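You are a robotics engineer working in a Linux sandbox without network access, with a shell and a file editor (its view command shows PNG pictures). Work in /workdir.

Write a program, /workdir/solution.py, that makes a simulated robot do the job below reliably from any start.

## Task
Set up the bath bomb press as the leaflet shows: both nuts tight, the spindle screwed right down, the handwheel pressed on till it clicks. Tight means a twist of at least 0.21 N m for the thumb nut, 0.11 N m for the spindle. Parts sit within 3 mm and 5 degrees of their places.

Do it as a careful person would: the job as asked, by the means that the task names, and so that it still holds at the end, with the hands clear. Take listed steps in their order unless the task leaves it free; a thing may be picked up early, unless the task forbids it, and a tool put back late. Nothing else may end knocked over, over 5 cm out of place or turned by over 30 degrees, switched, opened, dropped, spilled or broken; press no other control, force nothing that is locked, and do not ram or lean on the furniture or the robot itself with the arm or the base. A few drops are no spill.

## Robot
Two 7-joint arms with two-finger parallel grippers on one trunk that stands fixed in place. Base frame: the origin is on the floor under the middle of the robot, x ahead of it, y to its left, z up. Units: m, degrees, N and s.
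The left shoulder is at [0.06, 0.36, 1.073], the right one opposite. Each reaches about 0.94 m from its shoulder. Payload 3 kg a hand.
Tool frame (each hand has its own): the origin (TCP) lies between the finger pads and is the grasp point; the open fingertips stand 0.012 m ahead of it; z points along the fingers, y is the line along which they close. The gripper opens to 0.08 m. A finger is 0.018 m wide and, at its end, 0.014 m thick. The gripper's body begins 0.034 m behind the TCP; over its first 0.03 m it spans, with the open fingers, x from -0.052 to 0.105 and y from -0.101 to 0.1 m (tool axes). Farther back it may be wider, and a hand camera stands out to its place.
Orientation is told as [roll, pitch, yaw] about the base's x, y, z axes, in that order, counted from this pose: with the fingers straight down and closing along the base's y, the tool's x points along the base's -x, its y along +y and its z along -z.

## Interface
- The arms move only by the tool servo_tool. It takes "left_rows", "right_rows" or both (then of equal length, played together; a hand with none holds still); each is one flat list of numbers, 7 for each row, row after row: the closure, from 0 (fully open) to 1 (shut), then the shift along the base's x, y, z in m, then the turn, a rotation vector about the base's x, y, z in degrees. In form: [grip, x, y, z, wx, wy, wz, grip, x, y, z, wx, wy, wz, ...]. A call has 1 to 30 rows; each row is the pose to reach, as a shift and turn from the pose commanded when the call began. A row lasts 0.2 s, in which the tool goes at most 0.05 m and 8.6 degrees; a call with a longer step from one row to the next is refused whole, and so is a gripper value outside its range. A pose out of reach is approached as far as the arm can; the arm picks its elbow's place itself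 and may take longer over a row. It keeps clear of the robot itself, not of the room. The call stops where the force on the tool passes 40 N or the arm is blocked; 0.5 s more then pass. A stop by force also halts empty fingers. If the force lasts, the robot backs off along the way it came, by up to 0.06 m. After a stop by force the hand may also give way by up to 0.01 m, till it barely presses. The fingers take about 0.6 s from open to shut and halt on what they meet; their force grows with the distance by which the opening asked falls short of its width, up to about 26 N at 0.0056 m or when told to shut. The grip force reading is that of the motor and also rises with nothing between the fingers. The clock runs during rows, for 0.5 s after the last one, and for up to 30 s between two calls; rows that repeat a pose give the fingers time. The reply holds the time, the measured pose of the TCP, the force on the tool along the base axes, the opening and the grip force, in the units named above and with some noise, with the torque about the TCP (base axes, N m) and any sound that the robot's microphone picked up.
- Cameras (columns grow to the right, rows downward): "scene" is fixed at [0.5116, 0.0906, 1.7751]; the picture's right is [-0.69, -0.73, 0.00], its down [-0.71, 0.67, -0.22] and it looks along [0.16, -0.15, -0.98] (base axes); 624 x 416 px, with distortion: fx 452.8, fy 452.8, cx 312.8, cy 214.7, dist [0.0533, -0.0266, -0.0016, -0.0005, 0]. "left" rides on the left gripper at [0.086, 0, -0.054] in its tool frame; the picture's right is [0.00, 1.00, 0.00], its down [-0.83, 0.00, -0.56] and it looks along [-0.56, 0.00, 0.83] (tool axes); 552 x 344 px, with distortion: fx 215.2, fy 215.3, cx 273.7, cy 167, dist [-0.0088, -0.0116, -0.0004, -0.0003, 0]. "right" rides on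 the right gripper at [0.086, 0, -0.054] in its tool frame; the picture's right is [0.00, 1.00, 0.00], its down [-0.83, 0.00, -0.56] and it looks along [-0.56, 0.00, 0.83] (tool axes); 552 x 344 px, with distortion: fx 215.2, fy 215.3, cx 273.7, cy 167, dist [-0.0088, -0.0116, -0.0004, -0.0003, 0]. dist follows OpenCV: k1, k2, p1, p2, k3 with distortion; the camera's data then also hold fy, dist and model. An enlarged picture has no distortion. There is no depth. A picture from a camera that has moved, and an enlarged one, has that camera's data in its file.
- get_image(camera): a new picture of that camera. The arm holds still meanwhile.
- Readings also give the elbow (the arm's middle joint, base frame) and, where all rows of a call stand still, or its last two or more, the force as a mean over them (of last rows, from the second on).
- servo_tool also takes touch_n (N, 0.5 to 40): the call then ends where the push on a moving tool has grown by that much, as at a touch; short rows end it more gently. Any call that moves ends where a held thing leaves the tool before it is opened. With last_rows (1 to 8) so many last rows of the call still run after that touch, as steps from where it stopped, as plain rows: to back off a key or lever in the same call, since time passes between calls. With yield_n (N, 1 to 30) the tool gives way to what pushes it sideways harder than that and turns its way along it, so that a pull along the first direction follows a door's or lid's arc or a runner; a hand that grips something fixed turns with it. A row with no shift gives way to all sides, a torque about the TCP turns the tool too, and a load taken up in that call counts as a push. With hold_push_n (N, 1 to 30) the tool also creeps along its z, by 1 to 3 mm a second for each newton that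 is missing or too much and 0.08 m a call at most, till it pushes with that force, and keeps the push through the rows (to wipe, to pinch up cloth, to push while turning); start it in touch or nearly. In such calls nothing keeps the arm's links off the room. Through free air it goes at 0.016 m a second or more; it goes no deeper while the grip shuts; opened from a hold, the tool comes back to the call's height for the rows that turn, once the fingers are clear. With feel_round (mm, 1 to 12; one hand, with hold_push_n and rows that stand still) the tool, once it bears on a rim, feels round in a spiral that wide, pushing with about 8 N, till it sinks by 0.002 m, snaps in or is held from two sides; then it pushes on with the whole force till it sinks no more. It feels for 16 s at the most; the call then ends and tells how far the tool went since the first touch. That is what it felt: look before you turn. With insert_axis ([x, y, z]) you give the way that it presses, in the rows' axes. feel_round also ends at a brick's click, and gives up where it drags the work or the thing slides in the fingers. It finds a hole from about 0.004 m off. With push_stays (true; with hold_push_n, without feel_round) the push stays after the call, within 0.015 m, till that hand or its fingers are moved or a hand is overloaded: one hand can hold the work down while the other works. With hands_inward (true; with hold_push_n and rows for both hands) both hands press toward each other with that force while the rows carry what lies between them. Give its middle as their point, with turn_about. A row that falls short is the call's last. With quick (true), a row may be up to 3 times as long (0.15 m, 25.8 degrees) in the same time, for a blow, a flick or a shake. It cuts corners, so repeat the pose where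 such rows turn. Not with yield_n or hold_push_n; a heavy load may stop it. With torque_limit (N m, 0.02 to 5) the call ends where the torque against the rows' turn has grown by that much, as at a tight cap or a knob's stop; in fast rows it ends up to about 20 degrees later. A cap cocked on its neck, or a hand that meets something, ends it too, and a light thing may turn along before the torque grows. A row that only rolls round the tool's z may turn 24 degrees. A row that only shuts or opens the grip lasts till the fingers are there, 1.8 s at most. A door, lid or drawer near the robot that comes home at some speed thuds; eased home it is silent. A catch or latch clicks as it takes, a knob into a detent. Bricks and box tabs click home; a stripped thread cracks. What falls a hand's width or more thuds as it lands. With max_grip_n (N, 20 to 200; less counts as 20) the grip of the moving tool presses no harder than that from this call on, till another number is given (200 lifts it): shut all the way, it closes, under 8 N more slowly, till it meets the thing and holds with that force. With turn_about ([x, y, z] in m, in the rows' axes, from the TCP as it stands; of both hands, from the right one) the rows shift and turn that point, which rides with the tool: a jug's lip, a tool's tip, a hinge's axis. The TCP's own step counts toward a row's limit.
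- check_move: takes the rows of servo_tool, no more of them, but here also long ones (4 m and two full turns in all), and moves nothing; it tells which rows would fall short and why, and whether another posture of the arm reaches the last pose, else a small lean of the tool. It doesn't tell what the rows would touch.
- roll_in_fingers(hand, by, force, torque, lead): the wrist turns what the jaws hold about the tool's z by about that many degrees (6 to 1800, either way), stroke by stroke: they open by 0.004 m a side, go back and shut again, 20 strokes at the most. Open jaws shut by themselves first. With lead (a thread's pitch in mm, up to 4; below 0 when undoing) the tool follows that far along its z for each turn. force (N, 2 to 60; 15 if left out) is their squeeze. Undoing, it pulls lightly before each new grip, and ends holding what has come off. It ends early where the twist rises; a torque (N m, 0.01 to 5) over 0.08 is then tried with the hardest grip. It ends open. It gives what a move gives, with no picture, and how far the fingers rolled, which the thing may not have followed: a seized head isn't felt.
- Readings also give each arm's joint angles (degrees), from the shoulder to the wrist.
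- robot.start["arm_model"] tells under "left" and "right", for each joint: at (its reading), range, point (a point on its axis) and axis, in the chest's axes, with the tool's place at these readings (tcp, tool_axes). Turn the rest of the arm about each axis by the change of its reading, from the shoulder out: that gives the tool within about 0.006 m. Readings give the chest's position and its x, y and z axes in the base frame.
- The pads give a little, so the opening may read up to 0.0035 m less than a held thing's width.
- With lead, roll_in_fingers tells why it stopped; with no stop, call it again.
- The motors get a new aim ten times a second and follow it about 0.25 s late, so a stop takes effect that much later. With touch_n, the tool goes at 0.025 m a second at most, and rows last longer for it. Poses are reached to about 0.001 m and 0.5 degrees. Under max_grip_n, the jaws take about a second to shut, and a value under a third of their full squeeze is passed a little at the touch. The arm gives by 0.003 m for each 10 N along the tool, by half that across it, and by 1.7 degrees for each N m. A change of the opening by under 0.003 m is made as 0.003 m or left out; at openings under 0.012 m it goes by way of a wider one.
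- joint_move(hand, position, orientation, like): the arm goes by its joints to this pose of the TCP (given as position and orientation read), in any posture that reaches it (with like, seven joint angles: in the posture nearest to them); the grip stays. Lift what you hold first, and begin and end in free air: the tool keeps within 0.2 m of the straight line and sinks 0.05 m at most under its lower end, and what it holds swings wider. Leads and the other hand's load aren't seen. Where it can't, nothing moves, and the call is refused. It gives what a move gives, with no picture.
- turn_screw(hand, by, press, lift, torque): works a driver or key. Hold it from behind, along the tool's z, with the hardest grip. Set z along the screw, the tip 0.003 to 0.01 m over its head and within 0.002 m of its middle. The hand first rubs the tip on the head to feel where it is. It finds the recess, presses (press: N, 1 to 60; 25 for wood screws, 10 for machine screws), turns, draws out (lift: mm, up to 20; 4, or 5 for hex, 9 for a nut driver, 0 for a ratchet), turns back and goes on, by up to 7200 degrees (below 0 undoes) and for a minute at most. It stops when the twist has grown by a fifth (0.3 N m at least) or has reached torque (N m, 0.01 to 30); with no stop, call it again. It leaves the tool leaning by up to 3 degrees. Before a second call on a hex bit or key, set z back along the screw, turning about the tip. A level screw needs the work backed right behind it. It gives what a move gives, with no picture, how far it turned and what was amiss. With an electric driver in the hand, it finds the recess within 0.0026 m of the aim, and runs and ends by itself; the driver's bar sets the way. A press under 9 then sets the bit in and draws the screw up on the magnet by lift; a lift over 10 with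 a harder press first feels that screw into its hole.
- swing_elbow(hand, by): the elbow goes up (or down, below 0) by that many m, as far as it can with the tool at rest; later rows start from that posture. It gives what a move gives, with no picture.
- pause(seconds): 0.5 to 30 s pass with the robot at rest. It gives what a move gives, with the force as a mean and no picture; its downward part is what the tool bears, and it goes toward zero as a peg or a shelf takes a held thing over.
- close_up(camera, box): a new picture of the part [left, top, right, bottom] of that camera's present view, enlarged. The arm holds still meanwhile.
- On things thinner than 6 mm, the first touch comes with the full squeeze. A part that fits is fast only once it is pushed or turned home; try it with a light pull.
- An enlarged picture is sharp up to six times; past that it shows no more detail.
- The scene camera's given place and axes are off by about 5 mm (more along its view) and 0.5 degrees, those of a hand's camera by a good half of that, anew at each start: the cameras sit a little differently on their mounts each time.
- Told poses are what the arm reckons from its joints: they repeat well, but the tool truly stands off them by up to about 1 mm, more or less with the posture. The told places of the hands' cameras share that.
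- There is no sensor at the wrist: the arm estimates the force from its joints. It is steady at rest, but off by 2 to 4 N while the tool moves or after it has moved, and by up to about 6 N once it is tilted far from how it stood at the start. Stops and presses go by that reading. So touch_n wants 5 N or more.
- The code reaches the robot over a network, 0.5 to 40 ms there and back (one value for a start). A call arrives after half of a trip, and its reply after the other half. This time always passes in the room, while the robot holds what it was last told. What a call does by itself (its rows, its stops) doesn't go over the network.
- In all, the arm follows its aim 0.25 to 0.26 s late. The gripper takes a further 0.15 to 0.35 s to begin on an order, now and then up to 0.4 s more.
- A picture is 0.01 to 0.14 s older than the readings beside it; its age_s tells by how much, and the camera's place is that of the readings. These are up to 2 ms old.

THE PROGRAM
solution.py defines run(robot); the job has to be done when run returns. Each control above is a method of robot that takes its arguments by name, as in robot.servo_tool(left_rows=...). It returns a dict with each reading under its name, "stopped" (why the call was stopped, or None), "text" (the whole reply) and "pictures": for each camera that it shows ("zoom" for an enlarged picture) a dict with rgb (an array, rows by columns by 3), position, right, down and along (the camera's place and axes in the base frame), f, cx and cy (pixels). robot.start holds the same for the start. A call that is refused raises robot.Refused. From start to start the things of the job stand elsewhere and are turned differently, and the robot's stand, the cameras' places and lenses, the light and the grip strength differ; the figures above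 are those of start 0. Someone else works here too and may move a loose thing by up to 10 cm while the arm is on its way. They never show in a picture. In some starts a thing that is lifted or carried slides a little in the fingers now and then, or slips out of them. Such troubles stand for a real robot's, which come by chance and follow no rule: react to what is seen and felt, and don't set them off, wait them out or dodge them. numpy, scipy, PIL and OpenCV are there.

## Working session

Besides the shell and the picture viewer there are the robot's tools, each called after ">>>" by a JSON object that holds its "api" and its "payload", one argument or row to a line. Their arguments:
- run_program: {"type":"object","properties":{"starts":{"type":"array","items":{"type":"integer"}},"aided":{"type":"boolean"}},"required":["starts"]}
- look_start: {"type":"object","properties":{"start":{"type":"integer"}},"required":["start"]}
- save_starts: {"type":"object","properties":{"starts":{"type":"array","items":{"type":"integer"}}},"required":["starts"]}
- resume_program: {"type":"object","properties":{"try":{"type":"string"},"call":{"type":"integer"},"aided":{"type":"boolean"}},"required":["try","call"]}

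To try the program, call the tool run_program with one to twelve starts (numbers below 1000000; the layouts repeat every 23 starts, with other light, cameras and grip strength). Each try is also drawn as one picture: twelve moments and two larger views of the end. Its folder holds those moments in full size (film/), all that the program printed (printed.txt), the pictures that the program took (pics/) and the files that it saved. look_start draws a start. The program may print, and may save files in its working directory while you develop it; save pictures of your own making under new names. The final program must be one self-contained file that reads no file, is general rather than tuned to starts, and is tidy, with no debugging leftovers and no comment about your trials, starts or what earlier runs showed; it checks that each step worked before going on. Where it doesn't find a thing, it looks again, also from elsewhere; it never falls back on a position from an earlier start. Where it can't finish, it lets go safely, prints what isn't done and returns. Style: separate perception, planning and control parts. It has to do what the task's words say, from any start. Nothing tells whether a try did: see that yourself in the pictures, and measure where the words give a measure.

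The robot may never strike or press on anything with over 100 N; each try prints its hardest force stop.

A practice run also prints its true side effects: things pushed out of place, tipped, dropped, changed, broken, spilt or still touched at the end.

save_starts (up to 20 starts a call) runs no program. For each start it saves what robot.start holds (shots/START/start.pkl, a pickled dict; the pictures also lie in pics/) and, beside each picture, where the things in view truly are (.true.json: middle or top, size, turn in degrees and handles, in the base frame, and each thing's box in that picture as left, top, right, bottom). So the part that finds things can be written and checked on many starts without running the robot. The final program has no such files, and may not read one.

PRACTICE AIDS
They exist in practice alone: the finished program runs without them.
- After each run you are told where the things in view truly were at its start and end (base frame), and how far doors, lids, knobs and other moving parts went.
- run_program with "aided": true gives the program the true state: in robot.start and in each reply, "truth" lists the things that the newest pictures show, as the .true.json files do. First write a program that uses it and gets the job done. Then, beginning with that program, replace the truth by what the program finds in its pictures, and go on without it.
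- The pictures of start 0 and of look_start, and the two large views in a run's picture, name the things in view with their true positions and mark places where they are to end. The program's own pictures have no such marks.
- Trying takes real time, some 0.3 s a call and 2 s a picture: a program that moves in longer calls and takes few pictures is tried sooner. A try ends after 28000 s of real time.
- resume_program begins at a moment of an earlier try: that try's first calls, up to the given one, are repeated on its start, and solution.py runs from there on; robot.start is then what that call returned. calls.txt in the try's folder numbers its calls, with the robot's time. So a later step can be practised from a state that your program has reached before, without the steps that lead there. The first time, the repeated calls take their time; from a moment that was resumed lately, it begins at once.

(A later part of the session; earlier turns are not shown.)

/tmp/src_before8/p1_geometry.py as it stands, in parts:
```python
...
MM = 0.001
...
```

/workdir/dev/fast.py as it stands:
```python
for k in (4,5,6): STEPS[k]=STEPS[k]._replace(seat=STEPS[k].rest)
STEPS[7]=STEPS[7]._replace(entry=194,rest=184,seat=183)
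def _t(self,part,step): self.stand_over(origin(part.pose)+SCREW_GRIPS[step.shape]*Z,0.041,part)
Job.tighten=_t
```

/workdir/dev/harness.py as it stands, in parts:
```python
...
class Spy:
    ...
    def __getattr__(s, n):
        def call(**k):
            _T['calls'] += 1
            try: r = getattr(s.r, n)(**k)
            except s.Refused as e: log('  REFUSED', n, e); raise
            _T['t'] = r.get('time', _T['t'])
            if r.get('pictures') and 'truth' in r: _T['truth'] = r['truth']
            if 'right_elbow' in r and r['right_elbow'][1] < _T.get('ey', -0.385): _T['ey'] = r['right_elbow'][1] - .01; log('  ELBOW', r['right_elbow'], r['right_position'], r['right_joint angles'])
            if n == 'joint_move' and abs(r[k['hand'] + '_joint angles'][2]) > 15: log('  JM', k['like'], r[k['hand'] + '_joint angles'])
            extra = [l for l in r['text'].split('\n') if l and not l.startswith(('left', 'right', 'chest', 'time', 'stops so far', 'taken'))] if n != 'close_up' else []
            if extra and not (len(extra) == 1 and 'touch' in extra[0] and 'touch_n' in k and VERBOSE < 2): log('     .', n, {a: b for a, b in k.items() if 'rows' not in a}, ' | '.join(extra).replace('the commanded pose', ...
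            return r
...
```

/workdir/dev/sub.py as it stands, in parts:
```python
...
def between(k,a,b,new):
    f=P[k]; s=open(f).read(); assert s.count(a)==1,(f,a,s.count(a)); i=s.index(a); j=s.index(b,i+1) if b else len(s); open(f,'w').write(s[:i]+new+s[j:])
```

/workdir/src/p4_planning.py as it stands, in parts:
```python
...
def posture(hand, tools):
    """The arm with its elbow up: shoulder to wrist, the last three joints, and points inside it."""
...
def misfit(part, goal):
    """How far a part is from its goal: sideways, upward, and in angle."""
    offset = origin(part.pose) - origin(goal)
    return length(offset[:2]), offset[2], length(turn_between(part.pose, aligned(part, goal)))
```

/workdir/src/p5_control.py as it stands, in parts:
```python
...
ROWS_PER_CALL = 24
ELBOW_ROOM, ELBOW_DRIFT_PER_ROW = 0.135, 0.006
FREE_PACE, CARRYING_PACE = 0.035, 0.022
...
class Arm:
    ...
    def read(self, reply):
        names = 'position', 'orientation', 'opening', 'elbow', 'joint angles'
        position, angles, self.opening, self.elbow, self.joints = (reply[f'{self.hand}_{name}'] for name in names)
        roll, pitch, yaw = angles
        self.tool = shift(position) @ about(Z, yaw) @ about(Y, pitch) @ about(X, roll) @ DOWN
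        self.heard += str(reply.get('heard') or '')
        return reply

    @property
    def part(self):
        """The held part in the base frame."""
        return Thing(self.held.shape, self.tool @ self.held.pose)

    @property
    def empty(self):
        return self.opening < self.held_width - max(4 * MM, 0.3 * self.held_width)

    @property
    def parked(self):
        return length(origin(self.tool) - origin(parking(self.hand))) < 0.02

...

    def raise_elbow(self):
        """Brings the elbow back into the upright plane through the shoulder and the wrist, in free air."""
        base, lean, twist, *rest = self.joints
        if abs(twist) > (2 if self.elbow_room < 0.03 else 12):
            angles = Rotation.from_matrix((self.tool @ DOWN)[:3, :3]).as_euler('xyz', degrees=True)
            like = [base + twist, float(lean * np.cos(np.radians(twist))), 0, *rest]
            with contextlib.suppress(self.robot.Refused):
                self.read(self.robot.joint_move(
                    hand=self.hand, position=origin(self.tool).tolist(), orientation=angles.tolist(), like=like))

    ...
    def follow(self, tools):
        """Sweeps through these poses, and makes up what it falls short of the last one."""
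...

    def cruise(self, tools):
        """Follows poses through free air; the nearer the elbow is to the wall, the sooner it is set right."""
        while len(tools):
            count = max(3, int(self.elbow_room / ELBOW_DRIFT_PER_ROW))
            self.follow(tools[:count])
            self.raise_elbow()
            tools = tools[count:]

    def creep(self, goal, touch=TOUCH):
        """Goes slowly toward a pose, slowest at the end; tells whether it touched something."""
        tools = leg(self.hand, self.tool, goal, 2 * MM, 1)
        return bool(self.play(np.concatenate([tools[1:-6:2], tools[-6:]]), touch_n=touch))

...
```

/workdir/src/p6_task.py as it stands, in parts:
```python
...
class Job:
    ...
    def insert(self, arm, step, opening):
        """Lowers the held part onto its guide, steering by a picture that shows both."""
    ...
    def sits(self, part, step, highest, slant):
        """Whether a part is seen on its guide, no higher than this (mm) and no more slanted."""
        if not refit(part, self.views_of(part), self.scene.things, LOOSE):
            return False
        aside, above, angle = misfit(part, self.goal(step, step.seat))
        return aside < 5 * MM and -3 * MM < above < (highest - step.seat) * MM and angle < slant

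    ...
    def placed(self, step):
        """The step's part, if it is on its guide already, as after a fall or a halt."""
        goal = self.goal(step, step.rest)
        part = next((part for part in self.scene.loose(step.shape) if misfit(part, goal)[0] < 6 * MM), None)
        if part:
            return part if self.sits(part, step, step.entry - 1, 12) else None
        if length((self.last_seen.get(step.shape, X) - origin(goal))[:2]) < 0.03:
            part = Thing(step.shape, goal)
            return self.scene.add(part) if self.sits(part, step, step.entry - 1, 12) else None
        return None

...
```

```bash
cd /workdir && grep -v "in grown" runs/046_start31/log.txt | cut -c1-250 | head -70; head -45 runs/046_start31/calls.txt | awk '{printf "%s:%s ", $1, $4}'; grep -v "in grown" runs/046_start33/log.txt | grep -B9 -A12 "not on its" | cut -c1-180; grep -h screw runs/046_start25/log.txt | cut -c1-170
```

```text
   26/  24 #27    find  stand [0.7469 0.087  0.8226] t0 ERR [-1.1 -1.   0.6] t0 e0.65 c0.66 n2796 o6
   26/  26 #27    find  board [ 0.7662 -0.1892  0.7451] t0 ERR [ -0.8  -0.2 -19.9] t0 e0.66 c0.59 n708 o12
   26/  27 #27    find  board [0.743  0.3681 0.7449] t0 ERR [-24.  557.1 -20.1] t0 e0.56 c0.57 n660 o18
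   26/  28 #27    find  leaflet [1.0445 0.1912 0.8725] t0 e0.56 c1.00 n418 o24
   26/  29 #27    edge [0.548 0.    0.74 ] -0.5
   26/  29 #27    wall [ 0.5433 -0.532   0.74  ]
   60/  56 #46   ELBOW [-0.0479, -0.4211, 1.375] [0.4253, -0.3529, 1.1232] [19.2, -36.1, -15.2, 143.9, -9.5, 71.4, 9.9]
   60/  56 #46      . servo_tool {} the right forearm leant on something, up to 55 N | hardest press of base, trunk or arm so far: 54 N | stopped in row 12 (right hand): the arm was blocked; cp is now the measured one
   61/  57 #47      . servo_tool {} hardest press of base, trunk or arm so far: 54 N
   61/  57 #47 PRINT Trouble: the right arm stopped: stopped in row 12 (right hand): the arm was blocked; the commanded pose is now the measured one.
   63/  58 #48      . pause {'seconds': 1} hardest press of base, trunk or arm so far: 54 N
   64/  59 #49      . pause {'seconds': 1} hardest press of base, trunk or arm so far: 54 N
   65/  59 #50      . joint_move {'hand': 'right', 'position': [0.45, -0.3265, 1.1067], 'orientation': [-0.10000000000000014, 0.1000000000000065, -2.099999999999999], 'like': [6.699999999999999, -29.134028397289082, 0, 142.2, -7.5, 67.4, 13.6]} harde
   66/  60 #51      . servo_tool {} hardest press of base, trunk or arm so far: 54 N
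   68/  62 #52      . servo_tool {} hardest press of base, trunk or arm so far: 54 N
   70/  63 #53      . servo_tool {} hardest press of base, trunk or arm so far: 54 N
   74/  66 #55      . servo_tool {} hardest press of base, trunk or arm so far: 54 N
   75/  67 #56      . joint_move {'hand': 'right', 'position': [0.7692, 0.0034, 0.9179], 'orientation': [0.10000000000000014, -19.899999999999995, 105.5], 'like': [36.6, 53.18083215195338, 0, 54.3, -5.1, 66.1, -80.9]} hardest press of base, trunk or 
   75/  70 #57    refit True stand [0.7454 0.0867 0.8224] t0 ERR [-2.6 -1.3  0.4] t0 e0.60 c0.63 n908 o40
   78/  72 #58      . servo_tool {} hardest press of base, trunk or arm so far: 54 N
   80/  74 #60      . servo_tool {} hardest press of base, trunk or arm so far: 54 N
   83/  77 #62      . servo_tool {} hardest press of base, trunk or arm so far: 54 N
   84/  78 #63      . joint_move {'hand': 'right', 'position': [0.615, 0.1209, 0.9759], 'orientation': [0.2999999999999988, -0.2000000000000003, -15.299999999999995], 'like': [37.0, 38.359804056430626, 0, 76.0, 9.6, 65.4, 51.4]} hardest press of base
   85/  78 #64      . servo_tool {} hardest press of base, trunk or arm so far: 54 N
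   85/  82 #65    find  stand [0.7466 0.0877 0.8217] t0 ERR [-1.4 -0.3 -0.3] t0 e0.78 c0.68 n1343 o46
   85/  82 #65   find_stand fitted 0
   90/  86 #66   ELBOW [-0.0501, -0.4319, 1.3721] [0.4235, -0.3501, 1.1263] [22.3, -37.4, -17.7, 144.0, -10.7, 72.0, 11.0]
   90/  86 #66      . servo_tool {} the right forearm leant on something, up to 49 N | hardest press of base, trunk or arm so far: 54 N | stopped in row 17 (right hand): the arm was blocked; cp is now the measured one
   91/  87 #67      . servo_tool {} the right forearm leant on something, up to 29 N | hardest press of base, trunk or arm so far: 54 N | stopped in row 2 (right hand): the arm was blocked (forearm on something outside); cp is now the m
   91/  87 #67 PRINT Trouble: the right arm stopped: stopped in row 17 (right hand): the arm was blocked; the commanded pose is now the measured one.
   93/  88 #68      . pause {'seconds': 1} the right forearm leant on something, up to 9 N | hardest press of base, trunk or arm so far: 54 N
   94/  89 #69      . pause {'seconds': 1} the right forearm leant on something, up to 8 N | hardest press of base, trunk or arm so far: 54 N
   95/  90 #70      . joint_move {'hand': 'right', 'position': [0.4242, -0.3491, 1.1268], 'orientation': [0.6000000000000001, -0.49999999999999434, 0.20000000000000004], 'like': [4.799999999999997, -35.45869284189763, 0, 143.9, -10.6, 71.7, 11.2]} th
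   97/  91 #71      . servo_tool {} hardest press of base, trunk or arm so far: 54 N
   99/  93 #73      . servo_tool {} hardest press of base, trunk or arm so far: 54 N
  101/  95 #75      . servo_tool {} hardest press of base, trunk or arm so far: 54 N
  104/  98 #77      . servo_tool {} hardest press of base, trunk or arm so far: 54 N
  105/  99 #78      . servo_tool {} hardest press of base, trunk or arm so far: 54 N
  106/  99 #79      . joint_move {'hand': 'right', 'position': [0.4665, -0.3093, 1.1246], 'orientation': [0.4999999999999999, -0.39999999999998787, 0.7999999999999999], 'like': [7.3, -26.580393576522525, 0, 137.7, -0.6, 68.3, 6.9]} hardest press of b
  107/ 100 #80      . servo_tool {} hardest press of base, trunk or arm so far: 54 N
  109/ 102 #82      . servo_tool {} hardest press of base, trunk or arm so far: 54 N
  110/ 104 #84      . servo_tool {} hardest press of base, trunk or arm so far: 54 N
  112/ 105 #85      . servo_tool {} hardest press of base, trunk or arm so far: 54 N
  112/ 107 #86    find  stand [0.7472 0.0861 0.8226] t0 ERR [-0.8 -1.9  0.6] t0 e0.67 c0.66 n2784 o52
  112/ 108 #86    find  board [ 0.7658 -0.187   0.745 ] t0 ERR [ -1.2   2.  -20. ] t0 e0.70 c0.58 n708 o58
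  112/ 109 #86    find  board [0.7434 0.3686 0.7449] t0 ERR [-23.6 557.6 -20.1] t0 e0.56 c0.59 n662 o64
  112/ 111 #86    find  leaflet [1.045  0.1923 0.8725] t0 e0.56 c1.00 n419 o70
  112/ 111 #86    edge [0.5484 0.     0.74  ] -0.5
  112/ 111 #86    wall [ 0.5437 -0.532   0.74  ]
  121/ 117 #87      . servo_tool {} hardest press of base, trunk or arm so far: 54 N
  124/ 119 #89      . servo_tool {} hardest press of base, trunk or arm so far: 54 N
  125/ 120 #90      . joint_move {'hand': 'right', 'position': [0.7118, 0.0759, 0.9259], 'orientation': [-0.09999999999999855, 0.1000000000000065, 14.900000000000002], 'like': [40.3, 54.65133791285214, 0, 53.8, -12.2, 71.2, 23.3]} hardest press of ba
  127/ 122 #92      . servo_tool {} hardest press of base, trunk or arm so far: 54 N
  128/ 123 #93      . servo_tool {} hardest press of base, trunk or arm so far: 54 N
  131/ 126 #95      . servo_tool {} hardest press of base, trunk or arm so far: 54 N
  132/ 126 #96      . joint_move {'hand': 'right', 'position': [0.747, 0.0162, 0.9068], 'orientation': [-0.09999999999998742, -19.699999999999996, 90.40000000000002], 'like': [34.699999999999996, 46.662825268683015, 0, 71.5, -4.9, 51.2, -64.6]} harde
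  135/ 129 #98      . servo_tool {} hardest press of base, trunk or arm so far: 54 N
  137/ 131 #100      . servo_tool {} hardest press of base, trunk or arm so far: 54 N
  140/ 133 #102      . servo_tool {} hardest press of base, trunk or arm so far: 54 N
  142/ 134 #103      . servo_tool {} hardest press of base, trunk or arm so far: 54 N
  145/ 137 #105      . servo_tool {} the right forearm leant on something, up to 102 N | hardest press of base, trunk or arm so far: 54 N | stopped in row 12 (right hand): the arm was blocked; cp is now the measured one
  146/ 138 #106      . servo_tool {} the right forearm leant on something, up to 19 N | hardest press of base, trunk or arm so far: 54 N
  146/ 138 #106 PRINT Trouble: the right arm stopped: stopped in row 12 (right hand): the arm was blocked; the commanded pose is now the measured one.
  148/ 139 #107      . pause {'seconds': 1} hardest press of base, trunk or arm so far: 54 N
  149/ 140 #108      . pause {'seconds': 1} hardest press of base, trunk or arm so far: 54 N
  150/ 141 #109      . joint_move {'hand': 'right', 'position': [0.4571, -0.3199, 1.1037], 'orientation': [0.2000000000000001, 0.09999999999999377, -2.6000000000000005], 'like': [7.900000000000002, -27.672969526972032, 0, 141.4, -8.8, 66.7, 16.0]} ha
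  152/ 142 #110      . servo_tool {} hardest press of base, trunk or arm so far: 54 N
  153/ 143 #111      . servo_tool {} hardest press of base, trunk or arm so far: 54 N
  155/ 144 #112      . servo_tool {} hardest press of base, trunk or arm so far: 54 N
  159/ 147 #114      . servo_tool {} hardest press of base, trunk or arm so far: 54 N
1:servo_tool 2:joint_move 3:servo_tool 4:servo_tool 5:joint_move 6:servo_tool 7:close_up 8:servo_tool 9:close_up 10:servo_tool 11:close_up 12:servo_tool 13:servo_tool 14:joint_move 15:servo_tool 16:joint_move 17:close_up 18:servo_tool 19:joint_move 20:servo_tool 21:joint_move 22:close_up 23:servo_tool 24:joint_move 25:servo_tool 26:servo_tool 27:close_up 28:servo_tool 29:close_up 30:servo_tool 31:joint_move 32:close_up 33:servo_tool 34:servo_tool 35:close_up 36:servo_tool 37:joint_move 38:close_up 39:servo_tool 40:close_up 41:servo_tool 42:close_up 43:servo_tool 44:servo_tool 45:close_up   296/ 326 #157     creep touched False p [ 0.7197 -0.0697  0.8948] lean 22.5 open 0.0220 bottom 92.5 short [-0.1 -0.4 -0.4]
  296/ 326 #158    refine in measure_grip sleeve [ 0.7204 -0.0705  0.787 ] t3 ERR [ 2.4 -1.5 -2. ] t0 by [ 0.6 -0.8  0. ] e0.63 c1.00 n113 o173 
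  296/ 327 #158    gauge None e0.49 c0.99 n170 False o178
  300/ 332 #162      . servo_tool {'touch_n': 8} stopped in row 4 (left hand): force changed by as much as was asked; cp now lies on the row's line, as far along as the tool got
  300/ 332 #162     creep touched True p [ 0.721  -0.0706  0.8799] lean 22.6 open 0.0220 bottom 77.6 short [ -0.8  -0.3 -34.5]
  306/ 345 #163      . servo_tool {'hold_push_n': 10, 'insert_axis': [0, 0, -1], 'feel_round': 3} the left tool went since the first touch: [-0.0024, -0.001, -0.0319] | stopped in 
  306/ 345 #163     push p [ 0.7185 -0.0716  0.848 ] lean 21.7 open 0.0220 bottom 45.6
  322/ 360 #174    refit True plunger [ 0.7182 -0.0737  0.8219] t1 ERR [-0.8 -1.7 -1.1] t0 e0.54 c0.95 n278 o184
  322/ 360 #174   sits False [ 5.0108 -0.318   0.755 ]
  322/ 360 #174 PRINT Trouble: the plunger is not on its guide.
  337/ 372 #182    refit True stand [ 0.7193 -0.0695  0.8225] t0 ERR [1.3 0.5 0.5] t0 e0.65 c0.77 n642 o200
  337/ 372 #182   find_stand fitted 2
  344/ 378 #186    refit True plunger [ 0.7203 -0.0725  0.8218] t2 ERR [ 1.3 -0.5 -1.2] t0 e0.61 c1.00 n279 o206
  344/ 378 #186   sits True [ 4.1184 -0.4859  1.5224]
  344/ 378 #186 DONE 3
  358/ 390 #192    find  crossbar [ 0.8082 -0.3741  0.7684] t1 ERR [0.2 0.9 0.4] t0 e0.87 c0.61 n416 o213
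  358/ 390 #192   plan crossbar right cost 1.5 lean 1 w30/40 final True
  362/ 393 #195    refine in pick crossbar [ 0.8081 -0.3739  0.7685] t1 ERR [0.1 1.1 0.5] t0 by [-0.1  0.2  0.1] e0.80 c0.51 n176 o214 
  367/ 398 #197     take p [ 0.8073 -0.3996  0.7713] lean 0.6 open 0.0299 bottom 20.3
  374/ 411 #201    refine in measure_grip stand [ 0.718  -0.0689  0.8225] t0 ERR [0.  1.1 0.5] t0 by [-1.3  0.6 -0. ] e0.66 c0.76 n200 o215 
  374/ 411 #201    gauge crossbar [ 0.6789 -0.073   0.9281] t0 ERR [-0.1  1.   1.1] t1 e0.75 c0.76 n176 slid [ 0.1  0.5 -1. ] [ 0.2  0.2 -0. ] o220
  381/ 422 #205     creep touched False p [ 0.721  -0.0941  0.8862] lean 0.1 open 0.0299 bottom 136.2 short [-0.4 -0.3 -4.3]
  496/ 553 #256     screw (False, 720.0) p [0.7055 0.057  0.9076] lean 0.9 open 0.0455 [27.5, 51.0, 8.7, 65.6, -8.0, 63.1, -28.2]
  551/ 632 #262     screw (False, 720.0) p [0.7055 0.0576 0.9046] lean 0.8 open 0.0455 [25.1, 52.3, 12.2, 64.2, -9.8, 64.5, -26.4]
  608/ 713 #268     screw (False, 720.0) p [0.7054 0.0578 0.9022] lean 0.2 open 0.0455 [25.1, 52.5, 12.5, 64.1, -10.7, 64.5, -24.9]
  626/ 741 #274     screw (True, 45.0) p [0.7061 0.0586 0.9023] lean 0.1 open 0.0452 [25.0, 52.8, 12.9, 63.6, -11.3, 64.6, -28.7]
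  677/ 821 #280     screw (False, 360.0) p [0.7056 0.058  0.9026] lean 0.2 open 0.0452 [25.8, 52.7, 11.6, 63.5, -10.3, 64.9, -20.5]
  714/ 885 #286     screw (False, 360.0) p [0.7053 0.0573 0.9023] lean 0.4 open 0.0444 [25.0, 52.2, 12.6, 64.8, -11.2, 63.7, -25.4]
  732/ 916 #292     screw (True, 49.0) p [0.7057 0.0577 0.9029] lean 0.1 open 0.0447 [24.9, 52.7, 12.9, 63.8, -11.4, 64.7, -27.7]
  754/ 952 #298     screw (True, 116.0) p [0.7062 0.0575 0.9029] lean 0.3 open 0.0447 [26.0, 52.6, 11.2, 63.6, -10.1, 64.7, -17.2]
  892/1117 #350     screw (False, 720.0) p [ 0.6319 -0.0663  0.9076] lean 0.7 open 0.0455 [24.6, 27.0, 2.8, 106.5, -1.7, 45.9, -29.9]
  948/1203 #356     screw (False, 720.0) p [ 0.6323 -0.0656  0.9053] lean 0.7 open 0.0426 [22.8, 27.9, 4.9, 105.0, -3.3, 47.9, -28.6]
 1002/1327 #362     screw (False, 720.0) p [ 0.6322 -0.066   0.9023] lean 0.8 open 0.0426 [23.2, 27.7, 4.2, 106.2, -1.9, 45.8, -28.2]
 1019/1365 #368     screw (True, 21.0) p [ 0.6327 -0.0656  0.9032] lean 0.1 open 0.0426 [23.7, 27.8, 3.8, 105.6, -2.5, 46.6, -23.3]
 1231/1652 #444     screw (False, 720.0) p [ 0.6707 -0.0041  0.9176] lean 0.1 open 0.0423 [21.4, 38.4, 11.9, 86.3, -8.8, 56.1, -45.6]
 1282/1737 #450     screw (False, 720.0) p [ 0.6705 -0.0053  0.9148] lean 0.7 open 0.0423 [19.6, 38.7, 14.1, 86.8, -10.4, 55.2, -41.8]
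 1340/1844 #456     screw (True, 672.0) p [ 0.6702 -0.0044  0.9115] lean 0.5 open 0.0426 [19.7, 39.3, 14.0, 86.0, -10.2, 56.3, -37.0]
 1356/1869 #462     screw (True, 2.0) p [ 0.6705 -0.0048  0.9114] lean 0.1 open 0.0423 [21.3, 38.9, 12.0, 86.5, -9.1, 55.5, -26.3]
```

```bash
cd /workdir && python3 - <<'E'
import sys; sys.path.insert(0,'dev'); from sub import *
sub(5,"ELBOW_ROOM, ELBOW_DRIFT_PER_ROW = 0.135, 0.006","ELBOW_ROOM, ELBOW_DRIFT_PER_ROW, ELBOW_DRIFT_PER_DEGREE = 0.095, 0.01, 0.004")
sub(5,"""        names = 'position', 'orientation', 'opening', 'elbow', 'joint angles'
        position, angles, self.opening, self.elbow, self.joints =""","""        names = 'position', 'orientation', 'opening', 'joint angles'
        position, angles, self.opening, self.joints =""")
sub(5,"""    @property
    def elbow_room(self):
        return self.elbow[1] - self.wall - ELBOW_ROOM

""","")
sub(5,"def raise_elbow(self):","def raise_elbow(self, tolerance=2):")
sub(5,"if abs(twist) > (2 if self.elbow_room < 0.03 else 12):","if abs(twist) > tolerance:")
between(5,"    def cruise(self","    def creep",'''    def cruise(self, tools):
        """Follows poses through free air; the nearer the elbow comes to the wall, the sooner it is set right."""
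        while len(tools):
            gaps = posture(self.hand, tools).spine[:, -1, 1] - self.wall - ELBOW_ROOM
            drifts = ELBOW_DRIFT_PER_DEGREE * abs(self.joints[2]) + ELBOW_DRIFT_PER_ROW * np.arange(len(tools))
            count = max(3, np.cumprod(gaps > drifts).sum())
            self.follow(tools[:count])
            self.raise_elbow(2 if gaps.min() < 0.08 else 12)
            tools = tools[count:]

''')
sub(6,"aside < 5 * MM and","aside < 7 * MM and")
sub(6,"misfit(part, goal)[0] < 6 * MM","misfit(part, goal)[0] < 7 * MM")
sub('h',"if l and not l.startswith(('left',","if l and not l.startswith(('hardest', 'left',")
sub('h',"_T['ey'] = r['right_elbow'][1] - .01;","_T['ey'] = r['right_elbow'][1] - .002;")
E
grep -n "elbow" src/p[56]*.py | cut -c1-140; grep -h " wall " runs/0[34]*/log.txt | sed -E 's/.*\[ *[-0-9.]+ +([-0-9.]+).*/\1/' | cut -c1-5 | sort | uniq -c;  ./build ATTEMPTS=6 EXTRA=dev/fast.py
```

```text
src/p5_control.py:62:    def raise_elbow(self, tolerance=2):
src/p5_control.py:63:        """Brings the elbow back into the upright plane through the shoulder and the wrist, in free air."""
src/p5_control.py:89:        """Follows poses through free air; the nearer the elbow comes to the wall, the sooner it is set right."""
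src/p5_control.py:95:            self.raise_elbow(2 if gaps.min() < 0.08 else 12)
src/p6_task.py:503:                arm.raise_elbow()
      7 -0.53
      1 -0.54
      5 -0.58
      2 -0.62
     13 -0.63
      3 -0.64
      1 -0.67
      1 -0.68
      3 -0.72
      2 -0.73
```

>>> {"api": "run_program", "payload": {
  "starts": [31,24,54,47],
  "aided": true
}}

```text
start 31: the program ran to its end; ended at 756 s after 477 calls; force stops 0; side effects: none; picture: runs/047_start31/film.png
truly, at the start (base frame, m): press stand middle [0.748, 0.088, 0.822], turned 176.0 degrees; pink mold cup middle [0.631, 0.272, 0.766], turned 51.0 degrees; mold sleeve middle [0.829, 0.452, 0.779], turned 129.0 degrees; purple plunger middle [0.88, 0.274, 0.782], turned -162.0 degrees; crossbar middle [0.767, -0.189, 0.768], turned -73.0 degrees; thumb nut middle [0.627, -0.223, 0.747], turned -111.0 degrees; thumb nut middle [0.706, -0.222, 0.757], turned 50.0 degrees; spindle middle [0.844, -0.16, 0.764], turned 128.0 degrees; black handwheel middle [0.855, -0.25, 0.763], turned -99.0 degrees; parts board middle [0.74, 0.374, 0.745], turned -87.0 degrees; parts board middle [0.767, -0.189, 0.765], turned -73.0 degrees
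truly, at the end (base frame, m): press stand middle [0.673, 0.007, 0.822], turned 176.0 degrees; pink mold cup middle [0.673, 0.006, 0.77], turned 34.0 degrees; mold sleeve middle [0.674, 0.007, 0.789], turned 102.0 degrees; purple plunger middle [0.674, 0.008, 0.823], turned 136.0 degrees; crossbar middle [0.674, 0.007, 0.883], turned 176.0 degrees; thumb nut middle [0.601, 0.011, 0.902], turned -91.0 degrees; thumb nut middle [0.745, 0.002, 0.902], turned 110.0 degrees; spindle middle [0.674, 0.007, 0.902], turned -16.0 degrees; black handwheel middle [0.674, 0.007, 0.936], turned -64.0 degrees; door middle [0.05, -0.572, 0.999], turned to 0.0 degrees (shut 0.0, open 100.0)
truly, parts that move: door turns from 0 (shut) to 100 (open) degrees: 0 at the start, 0 to 0 on the way, 0 at the end
The press is set up.

start 24: the program ran to its end; ended at 842 s after 524 calls; force stops 0; side effects: none; picture: runs/047_start24/film.png
truly, at the start (base frame, m): press stand middle [0.74, 0.152, 0.822], turned -2.0 degrees; pink mold cup middle [0.596, 0.292, 0.756], turned 67.0 degrees; mold sleeve middle [0.699, 0.504, 0.776], turned 82.0 degrees; purple plunger middle [0.854, 0.264, 0.787], turned -35.0 degrees; crossbar middle [0.758, -0.175, 0.768], turned -90.0 degrees; thumb nut middle [0.606, -0.154, 0.747], turned 4.0 degrees; thumb nut middle [0.611, -0.201, 0.747], turned 168.0 degrees; spindle middle [0.87, -0.092, 0.764], turned 14.0 degrees; black handwheel middle [0.838, -0.23, 0.763], turned -90.0 degrees; parts board middle [0.758, 0.375, 0.745], turned -90.0 degrees; parts board middle [0.758, -0.175, 0.765], turned -90.0 degrees
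truly, at the end (base frame, m): press stand middle [0.665, 0.017, 0.822], turned -3.0 degrees; pink mold cup middle [0.664, 0.018, 0.77], turned 132.0 degrees; mold sleeve middle [0.663, 0.018, 0.789], turned -44.0 degrees; purple plunger middle [0.663, 0.018, 0.823], turned -61.0 degrees; crossbar middle [0.664, 0.017, 0.883], turned 177.0 degrees; thumb nut middle [0.736, 0.014, 0.902], turned -1.0 degrees; thumb nut middle [0.593, 0.021, 0.902], turned -161.0 degrees; spindle middle [0.664, 0.017, 0.902], turned -56.0 degrees; black handwheel middle [0.664, 0.017, 0.936], turned -55.0 degrees; door middle [0.05, -0.572, 0.999], turned to 0.0 degrees (shut 0.0, open 100.0)
truly, parts that move: door turns from 0 (shut) to 100 (open) degrees: 0 at the start, 0 to 0 on the way, 0 at the end
The press is set up.

start 54: the program ran to its end; ended at 1116 s after 738 calls; force stops 0; side effects: none; picture: runs/047_start54/film.png
truly, at the start (base frame, m): press stand middle [0.748, 0.088, 0.822], turned 176.0 degrees; pink mold cup middle [0.631, 0.272, 0.766], turned 51.0 degrees; mold sleeve middle [0.829, 0.452, 0.779], turned 129.0 degrees; purple plunger middle [0.88, 0.274, 0.782], turned -162.0 degrees; crossbar middle [0.767, -0.189, 0.768], turned -73.0 degrees; thumb nut middle [0.627, -0.223, 0.747], turned -111.0 degrees; thumb nut middle [0.706, -0.222, 0.757], turned 50.0 degrees; spindle middle [0.844, -0.16, 0.764], turned 128.0 degrees; black handwheel middle [0.855, -0.25, 0.763], turned -99.0 degrees; parts board middle [0.767, -0.189, 0.765], turned -73.0 degrees; parts board middle [0.74, 0.374, 0.745], turned -87.0 degrees
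truly, at the end (base frame, m): press stand middle [0.674, 0.009, 0.822], turned 173.0 degrees; pink mold cup middle [0.674, 0.009, 0.77], turned 33.0 degrees; mold sleeve middle [0.674, 0.01, 0.789], turned 95.0 degrees; purple plunger middle [0.674, 0.011, 0.823], turned 133.0 degrees; crossbar middle [0.674, 0.009, 0.883], turned 173.0 degrees; thumb nut middle [0.602, 0.017, 0.902], turned -99.0 degrees; thumb nut middle [0.745, 0.0, 0.902], turned 110.0 degrees; spindle middle [0.674, 0.009, 0.902], turned -99.0 degrees; black handwheel middle [0.674, 0.009, 0.936], turned -67.0 degrees; door middle [0.05, -0.572, 0.999], turned to 0.0 degrees (shut 0.0, open 100.0)
truly, parts that move: door turns from 0 (shut) to 100 (open) degrees: 0 at the start, 0 to 0 on the way, 0 at the end
The press is set up.

start 47: the program ran to its end; ended at 975 s after 524 calls; force stops 0; side effects: none; picture: runs/047_start47/film.png
truly, at the start (base frame, m): press stand middle [0.74, 0.152, 0.822], turned -2.0 degrees; pink mold cup middle [0.596, 0.292, 0.756], turned 67.0 degrees; mold sleeve middle [0.699, 0.504, 0.776], turned 82.0 degrees; purple plunger middle [0.854, 0.264, 0.787], turned -35.0 degrees; crossbar middle [0.758, -0.175, 0.768], turned -90.0 degrees; thumb nut middle [0.606, -0.154, 0.747], turned 4.0 degrees; thumb nut middle [0.611, -0.201, 0.747], turned 168.0 degrees; spindle middle [0.87, -0.092, 0.764], turned 14.0 degrees; black handwheel middle [0.838, -0.23, 0.763], turned -90.0 degrees; parts board middle [0.758, -0.175, 0.765], turned -90.0 degrees; parts board middle [0.758, 0.375, 0.745], turned -90.0 degrees
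truly, at the end (base frame, m): press stand middle [0.664, 0.006, 0.822], turned 1.0 degrees; pink mold cup middle [0.664, 0.006, 0.77], turned 132.0 degrees; mold sleeve middle [0.663, 0.006, 0.789], turned -42.0 degrees; purple plunger middle [0.663, 0.007, 0.823], turned -67.0 degrees; crossbar middle [0.663, 0.005, 0.883], turned -179.0 degrees; thumb nut middle [0.592, 0.004, 0.902], turned 102.0 degrees; thumb nut middle [0.736, 0.007, 0.902], turned 146.0 degrees; spindle middle [0.871, -0.084, 0.764], turned 101.0 degrees; black handwheel middle [0.837, -0.232, 0.763], turned -92.0 degrees; door middle [0.05, -0.572, 0.999], turned to 0.0 degrees (shut 0.0, open 100.0)
truly, parts that move: door turns from 0 (shut) to 100 (open) degrees: 0 at the start, 0 to 0 on the way, 0 at the end
Trouble: there is no way to take the spindle.
Trouble: there is no way to take the spindle.
Trouble: there is no way to take the spindle.
Trouble: there is no way to take the spindle.
Trouble: there is no way to take the spindle.
Trouble: there is no way to take the spindle.
Not done: spindle screwed down, handwheel pressed on.
```

```bash
cd /workdir && ls runs | tail -8 && grep -v "in grown" runs/047_start47/log.txt | tail -60
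```

```text
046_start31
046_start32
046_start33
046_start38
047_start24
047_start31
047_start47
047_start54
  362/ 281 #217    find  thumb nut [ 0.6061 -0.1534  0.7473] t2 ERR [0.1 0.6 0.3] t0 e0.83 c0.76 n162 o210
  362/ 285 #217   plan thumb nut right cost 0.4 lean 2 w29/39 final True
  371/ 289 #223    refine in pick thumb nut [ 0.6064 -0.1533  0.7471] t1 ERR [0.4 0.7 0.1] t0 by [ 0.3  0.2 -0.1] e0.74 c1.00 n81 o211 
  376/ 292 #225     take p [ 0.6066 -0.154   0.756 ] lean 0.9 open 0.0291 bottom -0.4
  385/ 301 #231    refine in measure_grip stand [0.6641 0.0071 0.8217] t0 ERR [ 1.1  1.1 -0.3] t0 by [ 0.7 -0.1  0. ] e0.81 c1.00 n71 o212 
  395/ 310 #236    refine in steadied stand [0.6641 0.0071 0.8217] t0 ERR [ 1.1  1.1 -0.3] t0 by [-0. -0.  0.] e0.40 c1.00 n80 o213 [array([ 0.57, -0.41, -1.14, -0.04,  0.05,  0.12])]
  395/ 310 #236    gauge thumb nut [0.5917 0.0061 0.9274] t1 ERR [-0.3  1.1 -0.6] t1 e0.85 c1.00 n143 slid [-0.4 -0.2  0.1] [-0.4  0.4  0. ] o218
  398/ 314 #238      . servo_tool {'touch_n': 8} stopped in row 8 (right hand): force changed by as much as was asked; cp now lies on the row's line, as far along as the tool got
  398/ 314 #238     creep touched True p [0.5918 0.0053 0.9108] lean 0.8 open 0.0291 bottom 154.3 short [ 0.7  0.6 -2.8]
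  409/ 322 #246    refit True thumb nut [0.5912 0.0041 0.9014] t2 ERR [-0.8  0.1 -0.6] t0 e0.88 c1.00 n162 o224
  409/ 322 #246   sits True [ 1.7959 -0.5757  2.1131]
  418/ 327 #251 DONE 5
  432/ 334 #262    find  thumb nut [ 0.6115 -0.1999  0.7473] t1 ERR [0.5 1.1 0.3] t0 e0.86 c0.82 n162 o232
  432/ 335 #262   plan thumb nut left cost 0.3 lean 9 w29/39 final True
  456/ 347 #280    refine in pick thumb nut [ 0.6114 -0.2001  0.7476] t1 ERR [0.4 0.9 0.6] t0 by [-0.1 -0.2  0.3] e0.78 c0.90 n81 o233 
  461/ 349 #282     take p [ 0.6106 -0.1991  0.7588] lean 7.7 open 0.0288 bottom 0.1
  469/ 357 #287    refine in measure_grip stand [0.6643 0.0063 0.8217] t0 ERR [ 1.3  0.3 -0.3] t0 by [ 1.  -0.8  0. ] e0.72 c1.00 n29 o234 
  483/ 371 #301    refine in steadied stand [0.6643 0.0063 0.8217] t0 ERR [ 1.3  0.3 -0.3] t0 by [ 0. -0. -0.] e0.49 c1.00 n80 o235 [array([-1.02, -1.4 , -1.9 , -0.02,  0.1 ,  0.02])]
  483/ 371 #301    gauge thumb nut [0.7363 0.0079 0.9267] t1 ERR [ 1.3 -0.1 -1.3] t0 e0.83 c0.95 n131 slid [-0.5  0.2  1.2] [ 0.   1.4 -0. ] o240
  488/ 377 #305     creep touched False p [0.7348 0.0091 0.9136] lean 9.2 open 0.0285 bottom 153.9 short [ 0.3  0.2 -2.4]
  499/ 385 #312    refit True thumb nut [0.7352 0.0088 0.9014] t3 ERR [-0.8  1.8 -0.6] t0 e0.82 c0.63 n161 o246
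  499/ 385 #312   sits True [ 0.5292 -0.5465  2.5877]
  508/ 389 #316 DONE 6
  514/ 396 #322    find  spindle [ 0.868  -0.0789  0.7645] t88 ERR [1.  1.1 0.5] t90 e0.63 c1.00 n233 o258
  514/ 400 #322   plan spindle None
  547/ 420 #343    refit True board [ 0.7581 -0.1746  0.7445] t0 ERR [  0.1   0.4 -20.5] t0 e0.79 c0.79 n324 o264
  556/ 425 #349    refit True holder [ 0.8383 -0.1188  0.7694] t0 e0.85 c0.86 n51 o270
  590/ 453 #375    refit True board [ 0.6768 -0.1712  0.7442] t0 ERR [  0.8   0.8 -20.8] t0 e0.81 c0.80 n324 o276
  598/ 460 #381    find  spindle [ 0.7895 -0.0805  0.7639] t91 ERR [ 0.5  0.5 -0.1] t90 e0.67 c1.00 n228 o288
  598/ 488 #381   plan spindle None
  598/ 488 #381 PRINT Trouble: there is no way to take the spindle.
  640/ 510 #390    refit True stand [0.6636 0.0066 0.8217] t0 ERR [-0.4  0.6 -0.3] t0 e0.81 c0.73 n463 o304
  640/ 510 #390   find_stand fitted 6
  653/ 519 #398    find  spindle [ 0.7895 -0.0811  0.765 ] t90 ERR [ 0.5 -0.1  1. ] t90 e0.73 c1.00 n212 o316
  653/ 545 #398   plan spindle None
  653/ 545 #398 PRINT Trouble: there is no way to take the spindle.
  695/ 568 #408    refit True stand [0.6627 0.0061 0.8218] t0 ERR [-1.3  0.1 -0.2] t0 e0.78 c0.76 n460 o332
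  695/ 568 #408   find_stand fitted 6
  707/ 577 #415    find  spindle [ 0.7897 -0.0806  0.7635] t90 ERR [ 0.7  0.4 -0.5] t90 e0.75 c1.00 n212 o344
  707/ 604 #415   plan spindle None
  707/ 604 #415 PRINT Trouble: there is no way to take the spindle.
  750/ 626 #425    refit True stand [0.6633 0.0066 0.8218] t0 ERR [-0.7  0.6 -0.2] t0 e0.81 c0.76 n463 o360
  750/ 626 #425   find_stand fitted 6
  762/ 634 #432    find  spindle [ 0.7905 -0.0797  0.7629] t91 ERR [ 1.5  1.3 -1.1] t90 e0.71 c1.00 n215 o372
  762/ 662 #432   plan spindle None
  762/ 662 #432 PRINT Trouble: there is no way to take the spindle.
  806/ 684 #442    refit True stand [0.6633 0.0067 0.8218] t0 ERR [-0.7  0.7 -0.2] t0 e0.82 c0.74 n461 o388
  806/ 684 #442   find_stand fitted 6
  816/ 692 #448    find  spindle [ 0.79   -0.0804  0.7644] t90 ERR [1.  0.6 0.4] t90 e0.72 c1.00 n215 o400
  816/ 720 #448   plan spindle None
  816/ 720 #448 PRINT Trouble: there is no way to take the spindle.
  859/ 744 #458    refit True stand [0.6633 0.0064 0.8218] t0 ERR [-0.7  0.4 -0.2] t0 e0.81 c0.76 n462 o416
  859/ 744 #458   find_stand fitted 6
  869/ 752 #464    find  spindle [ 0.7903 -0.0798  0.762 ] t90 ERR [ 1.3  1.2 -2. ] t90 e0.73 c1.00 n212 o428
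  869/ 779 #464   plan spindle None
  869/ 779 #464 PRINT Trouble: there is no way to take the spindle.
  931/ 815 #492    refit True board [ 0.6766 -0.1714  0.744 ] t0 ERR [  0.6   0.6 -21. ] t0 e0.84 c0.83 n332 o434
  940/ 821 #498    refit True holder [ 0.7591 -0.1171  0.7689] t0 e0.85 c0.84 n51 o440
  968/ 843 #518    refit True board [ 0.7598 -0.1738  0.7437] t0 ERR [  0.8   1.2 -21.3] t0 e0.82 c0.81 n334 o446
  975/ 847 #524 PRINT Not done: spindle screwed down, handwheel pressed on.
```

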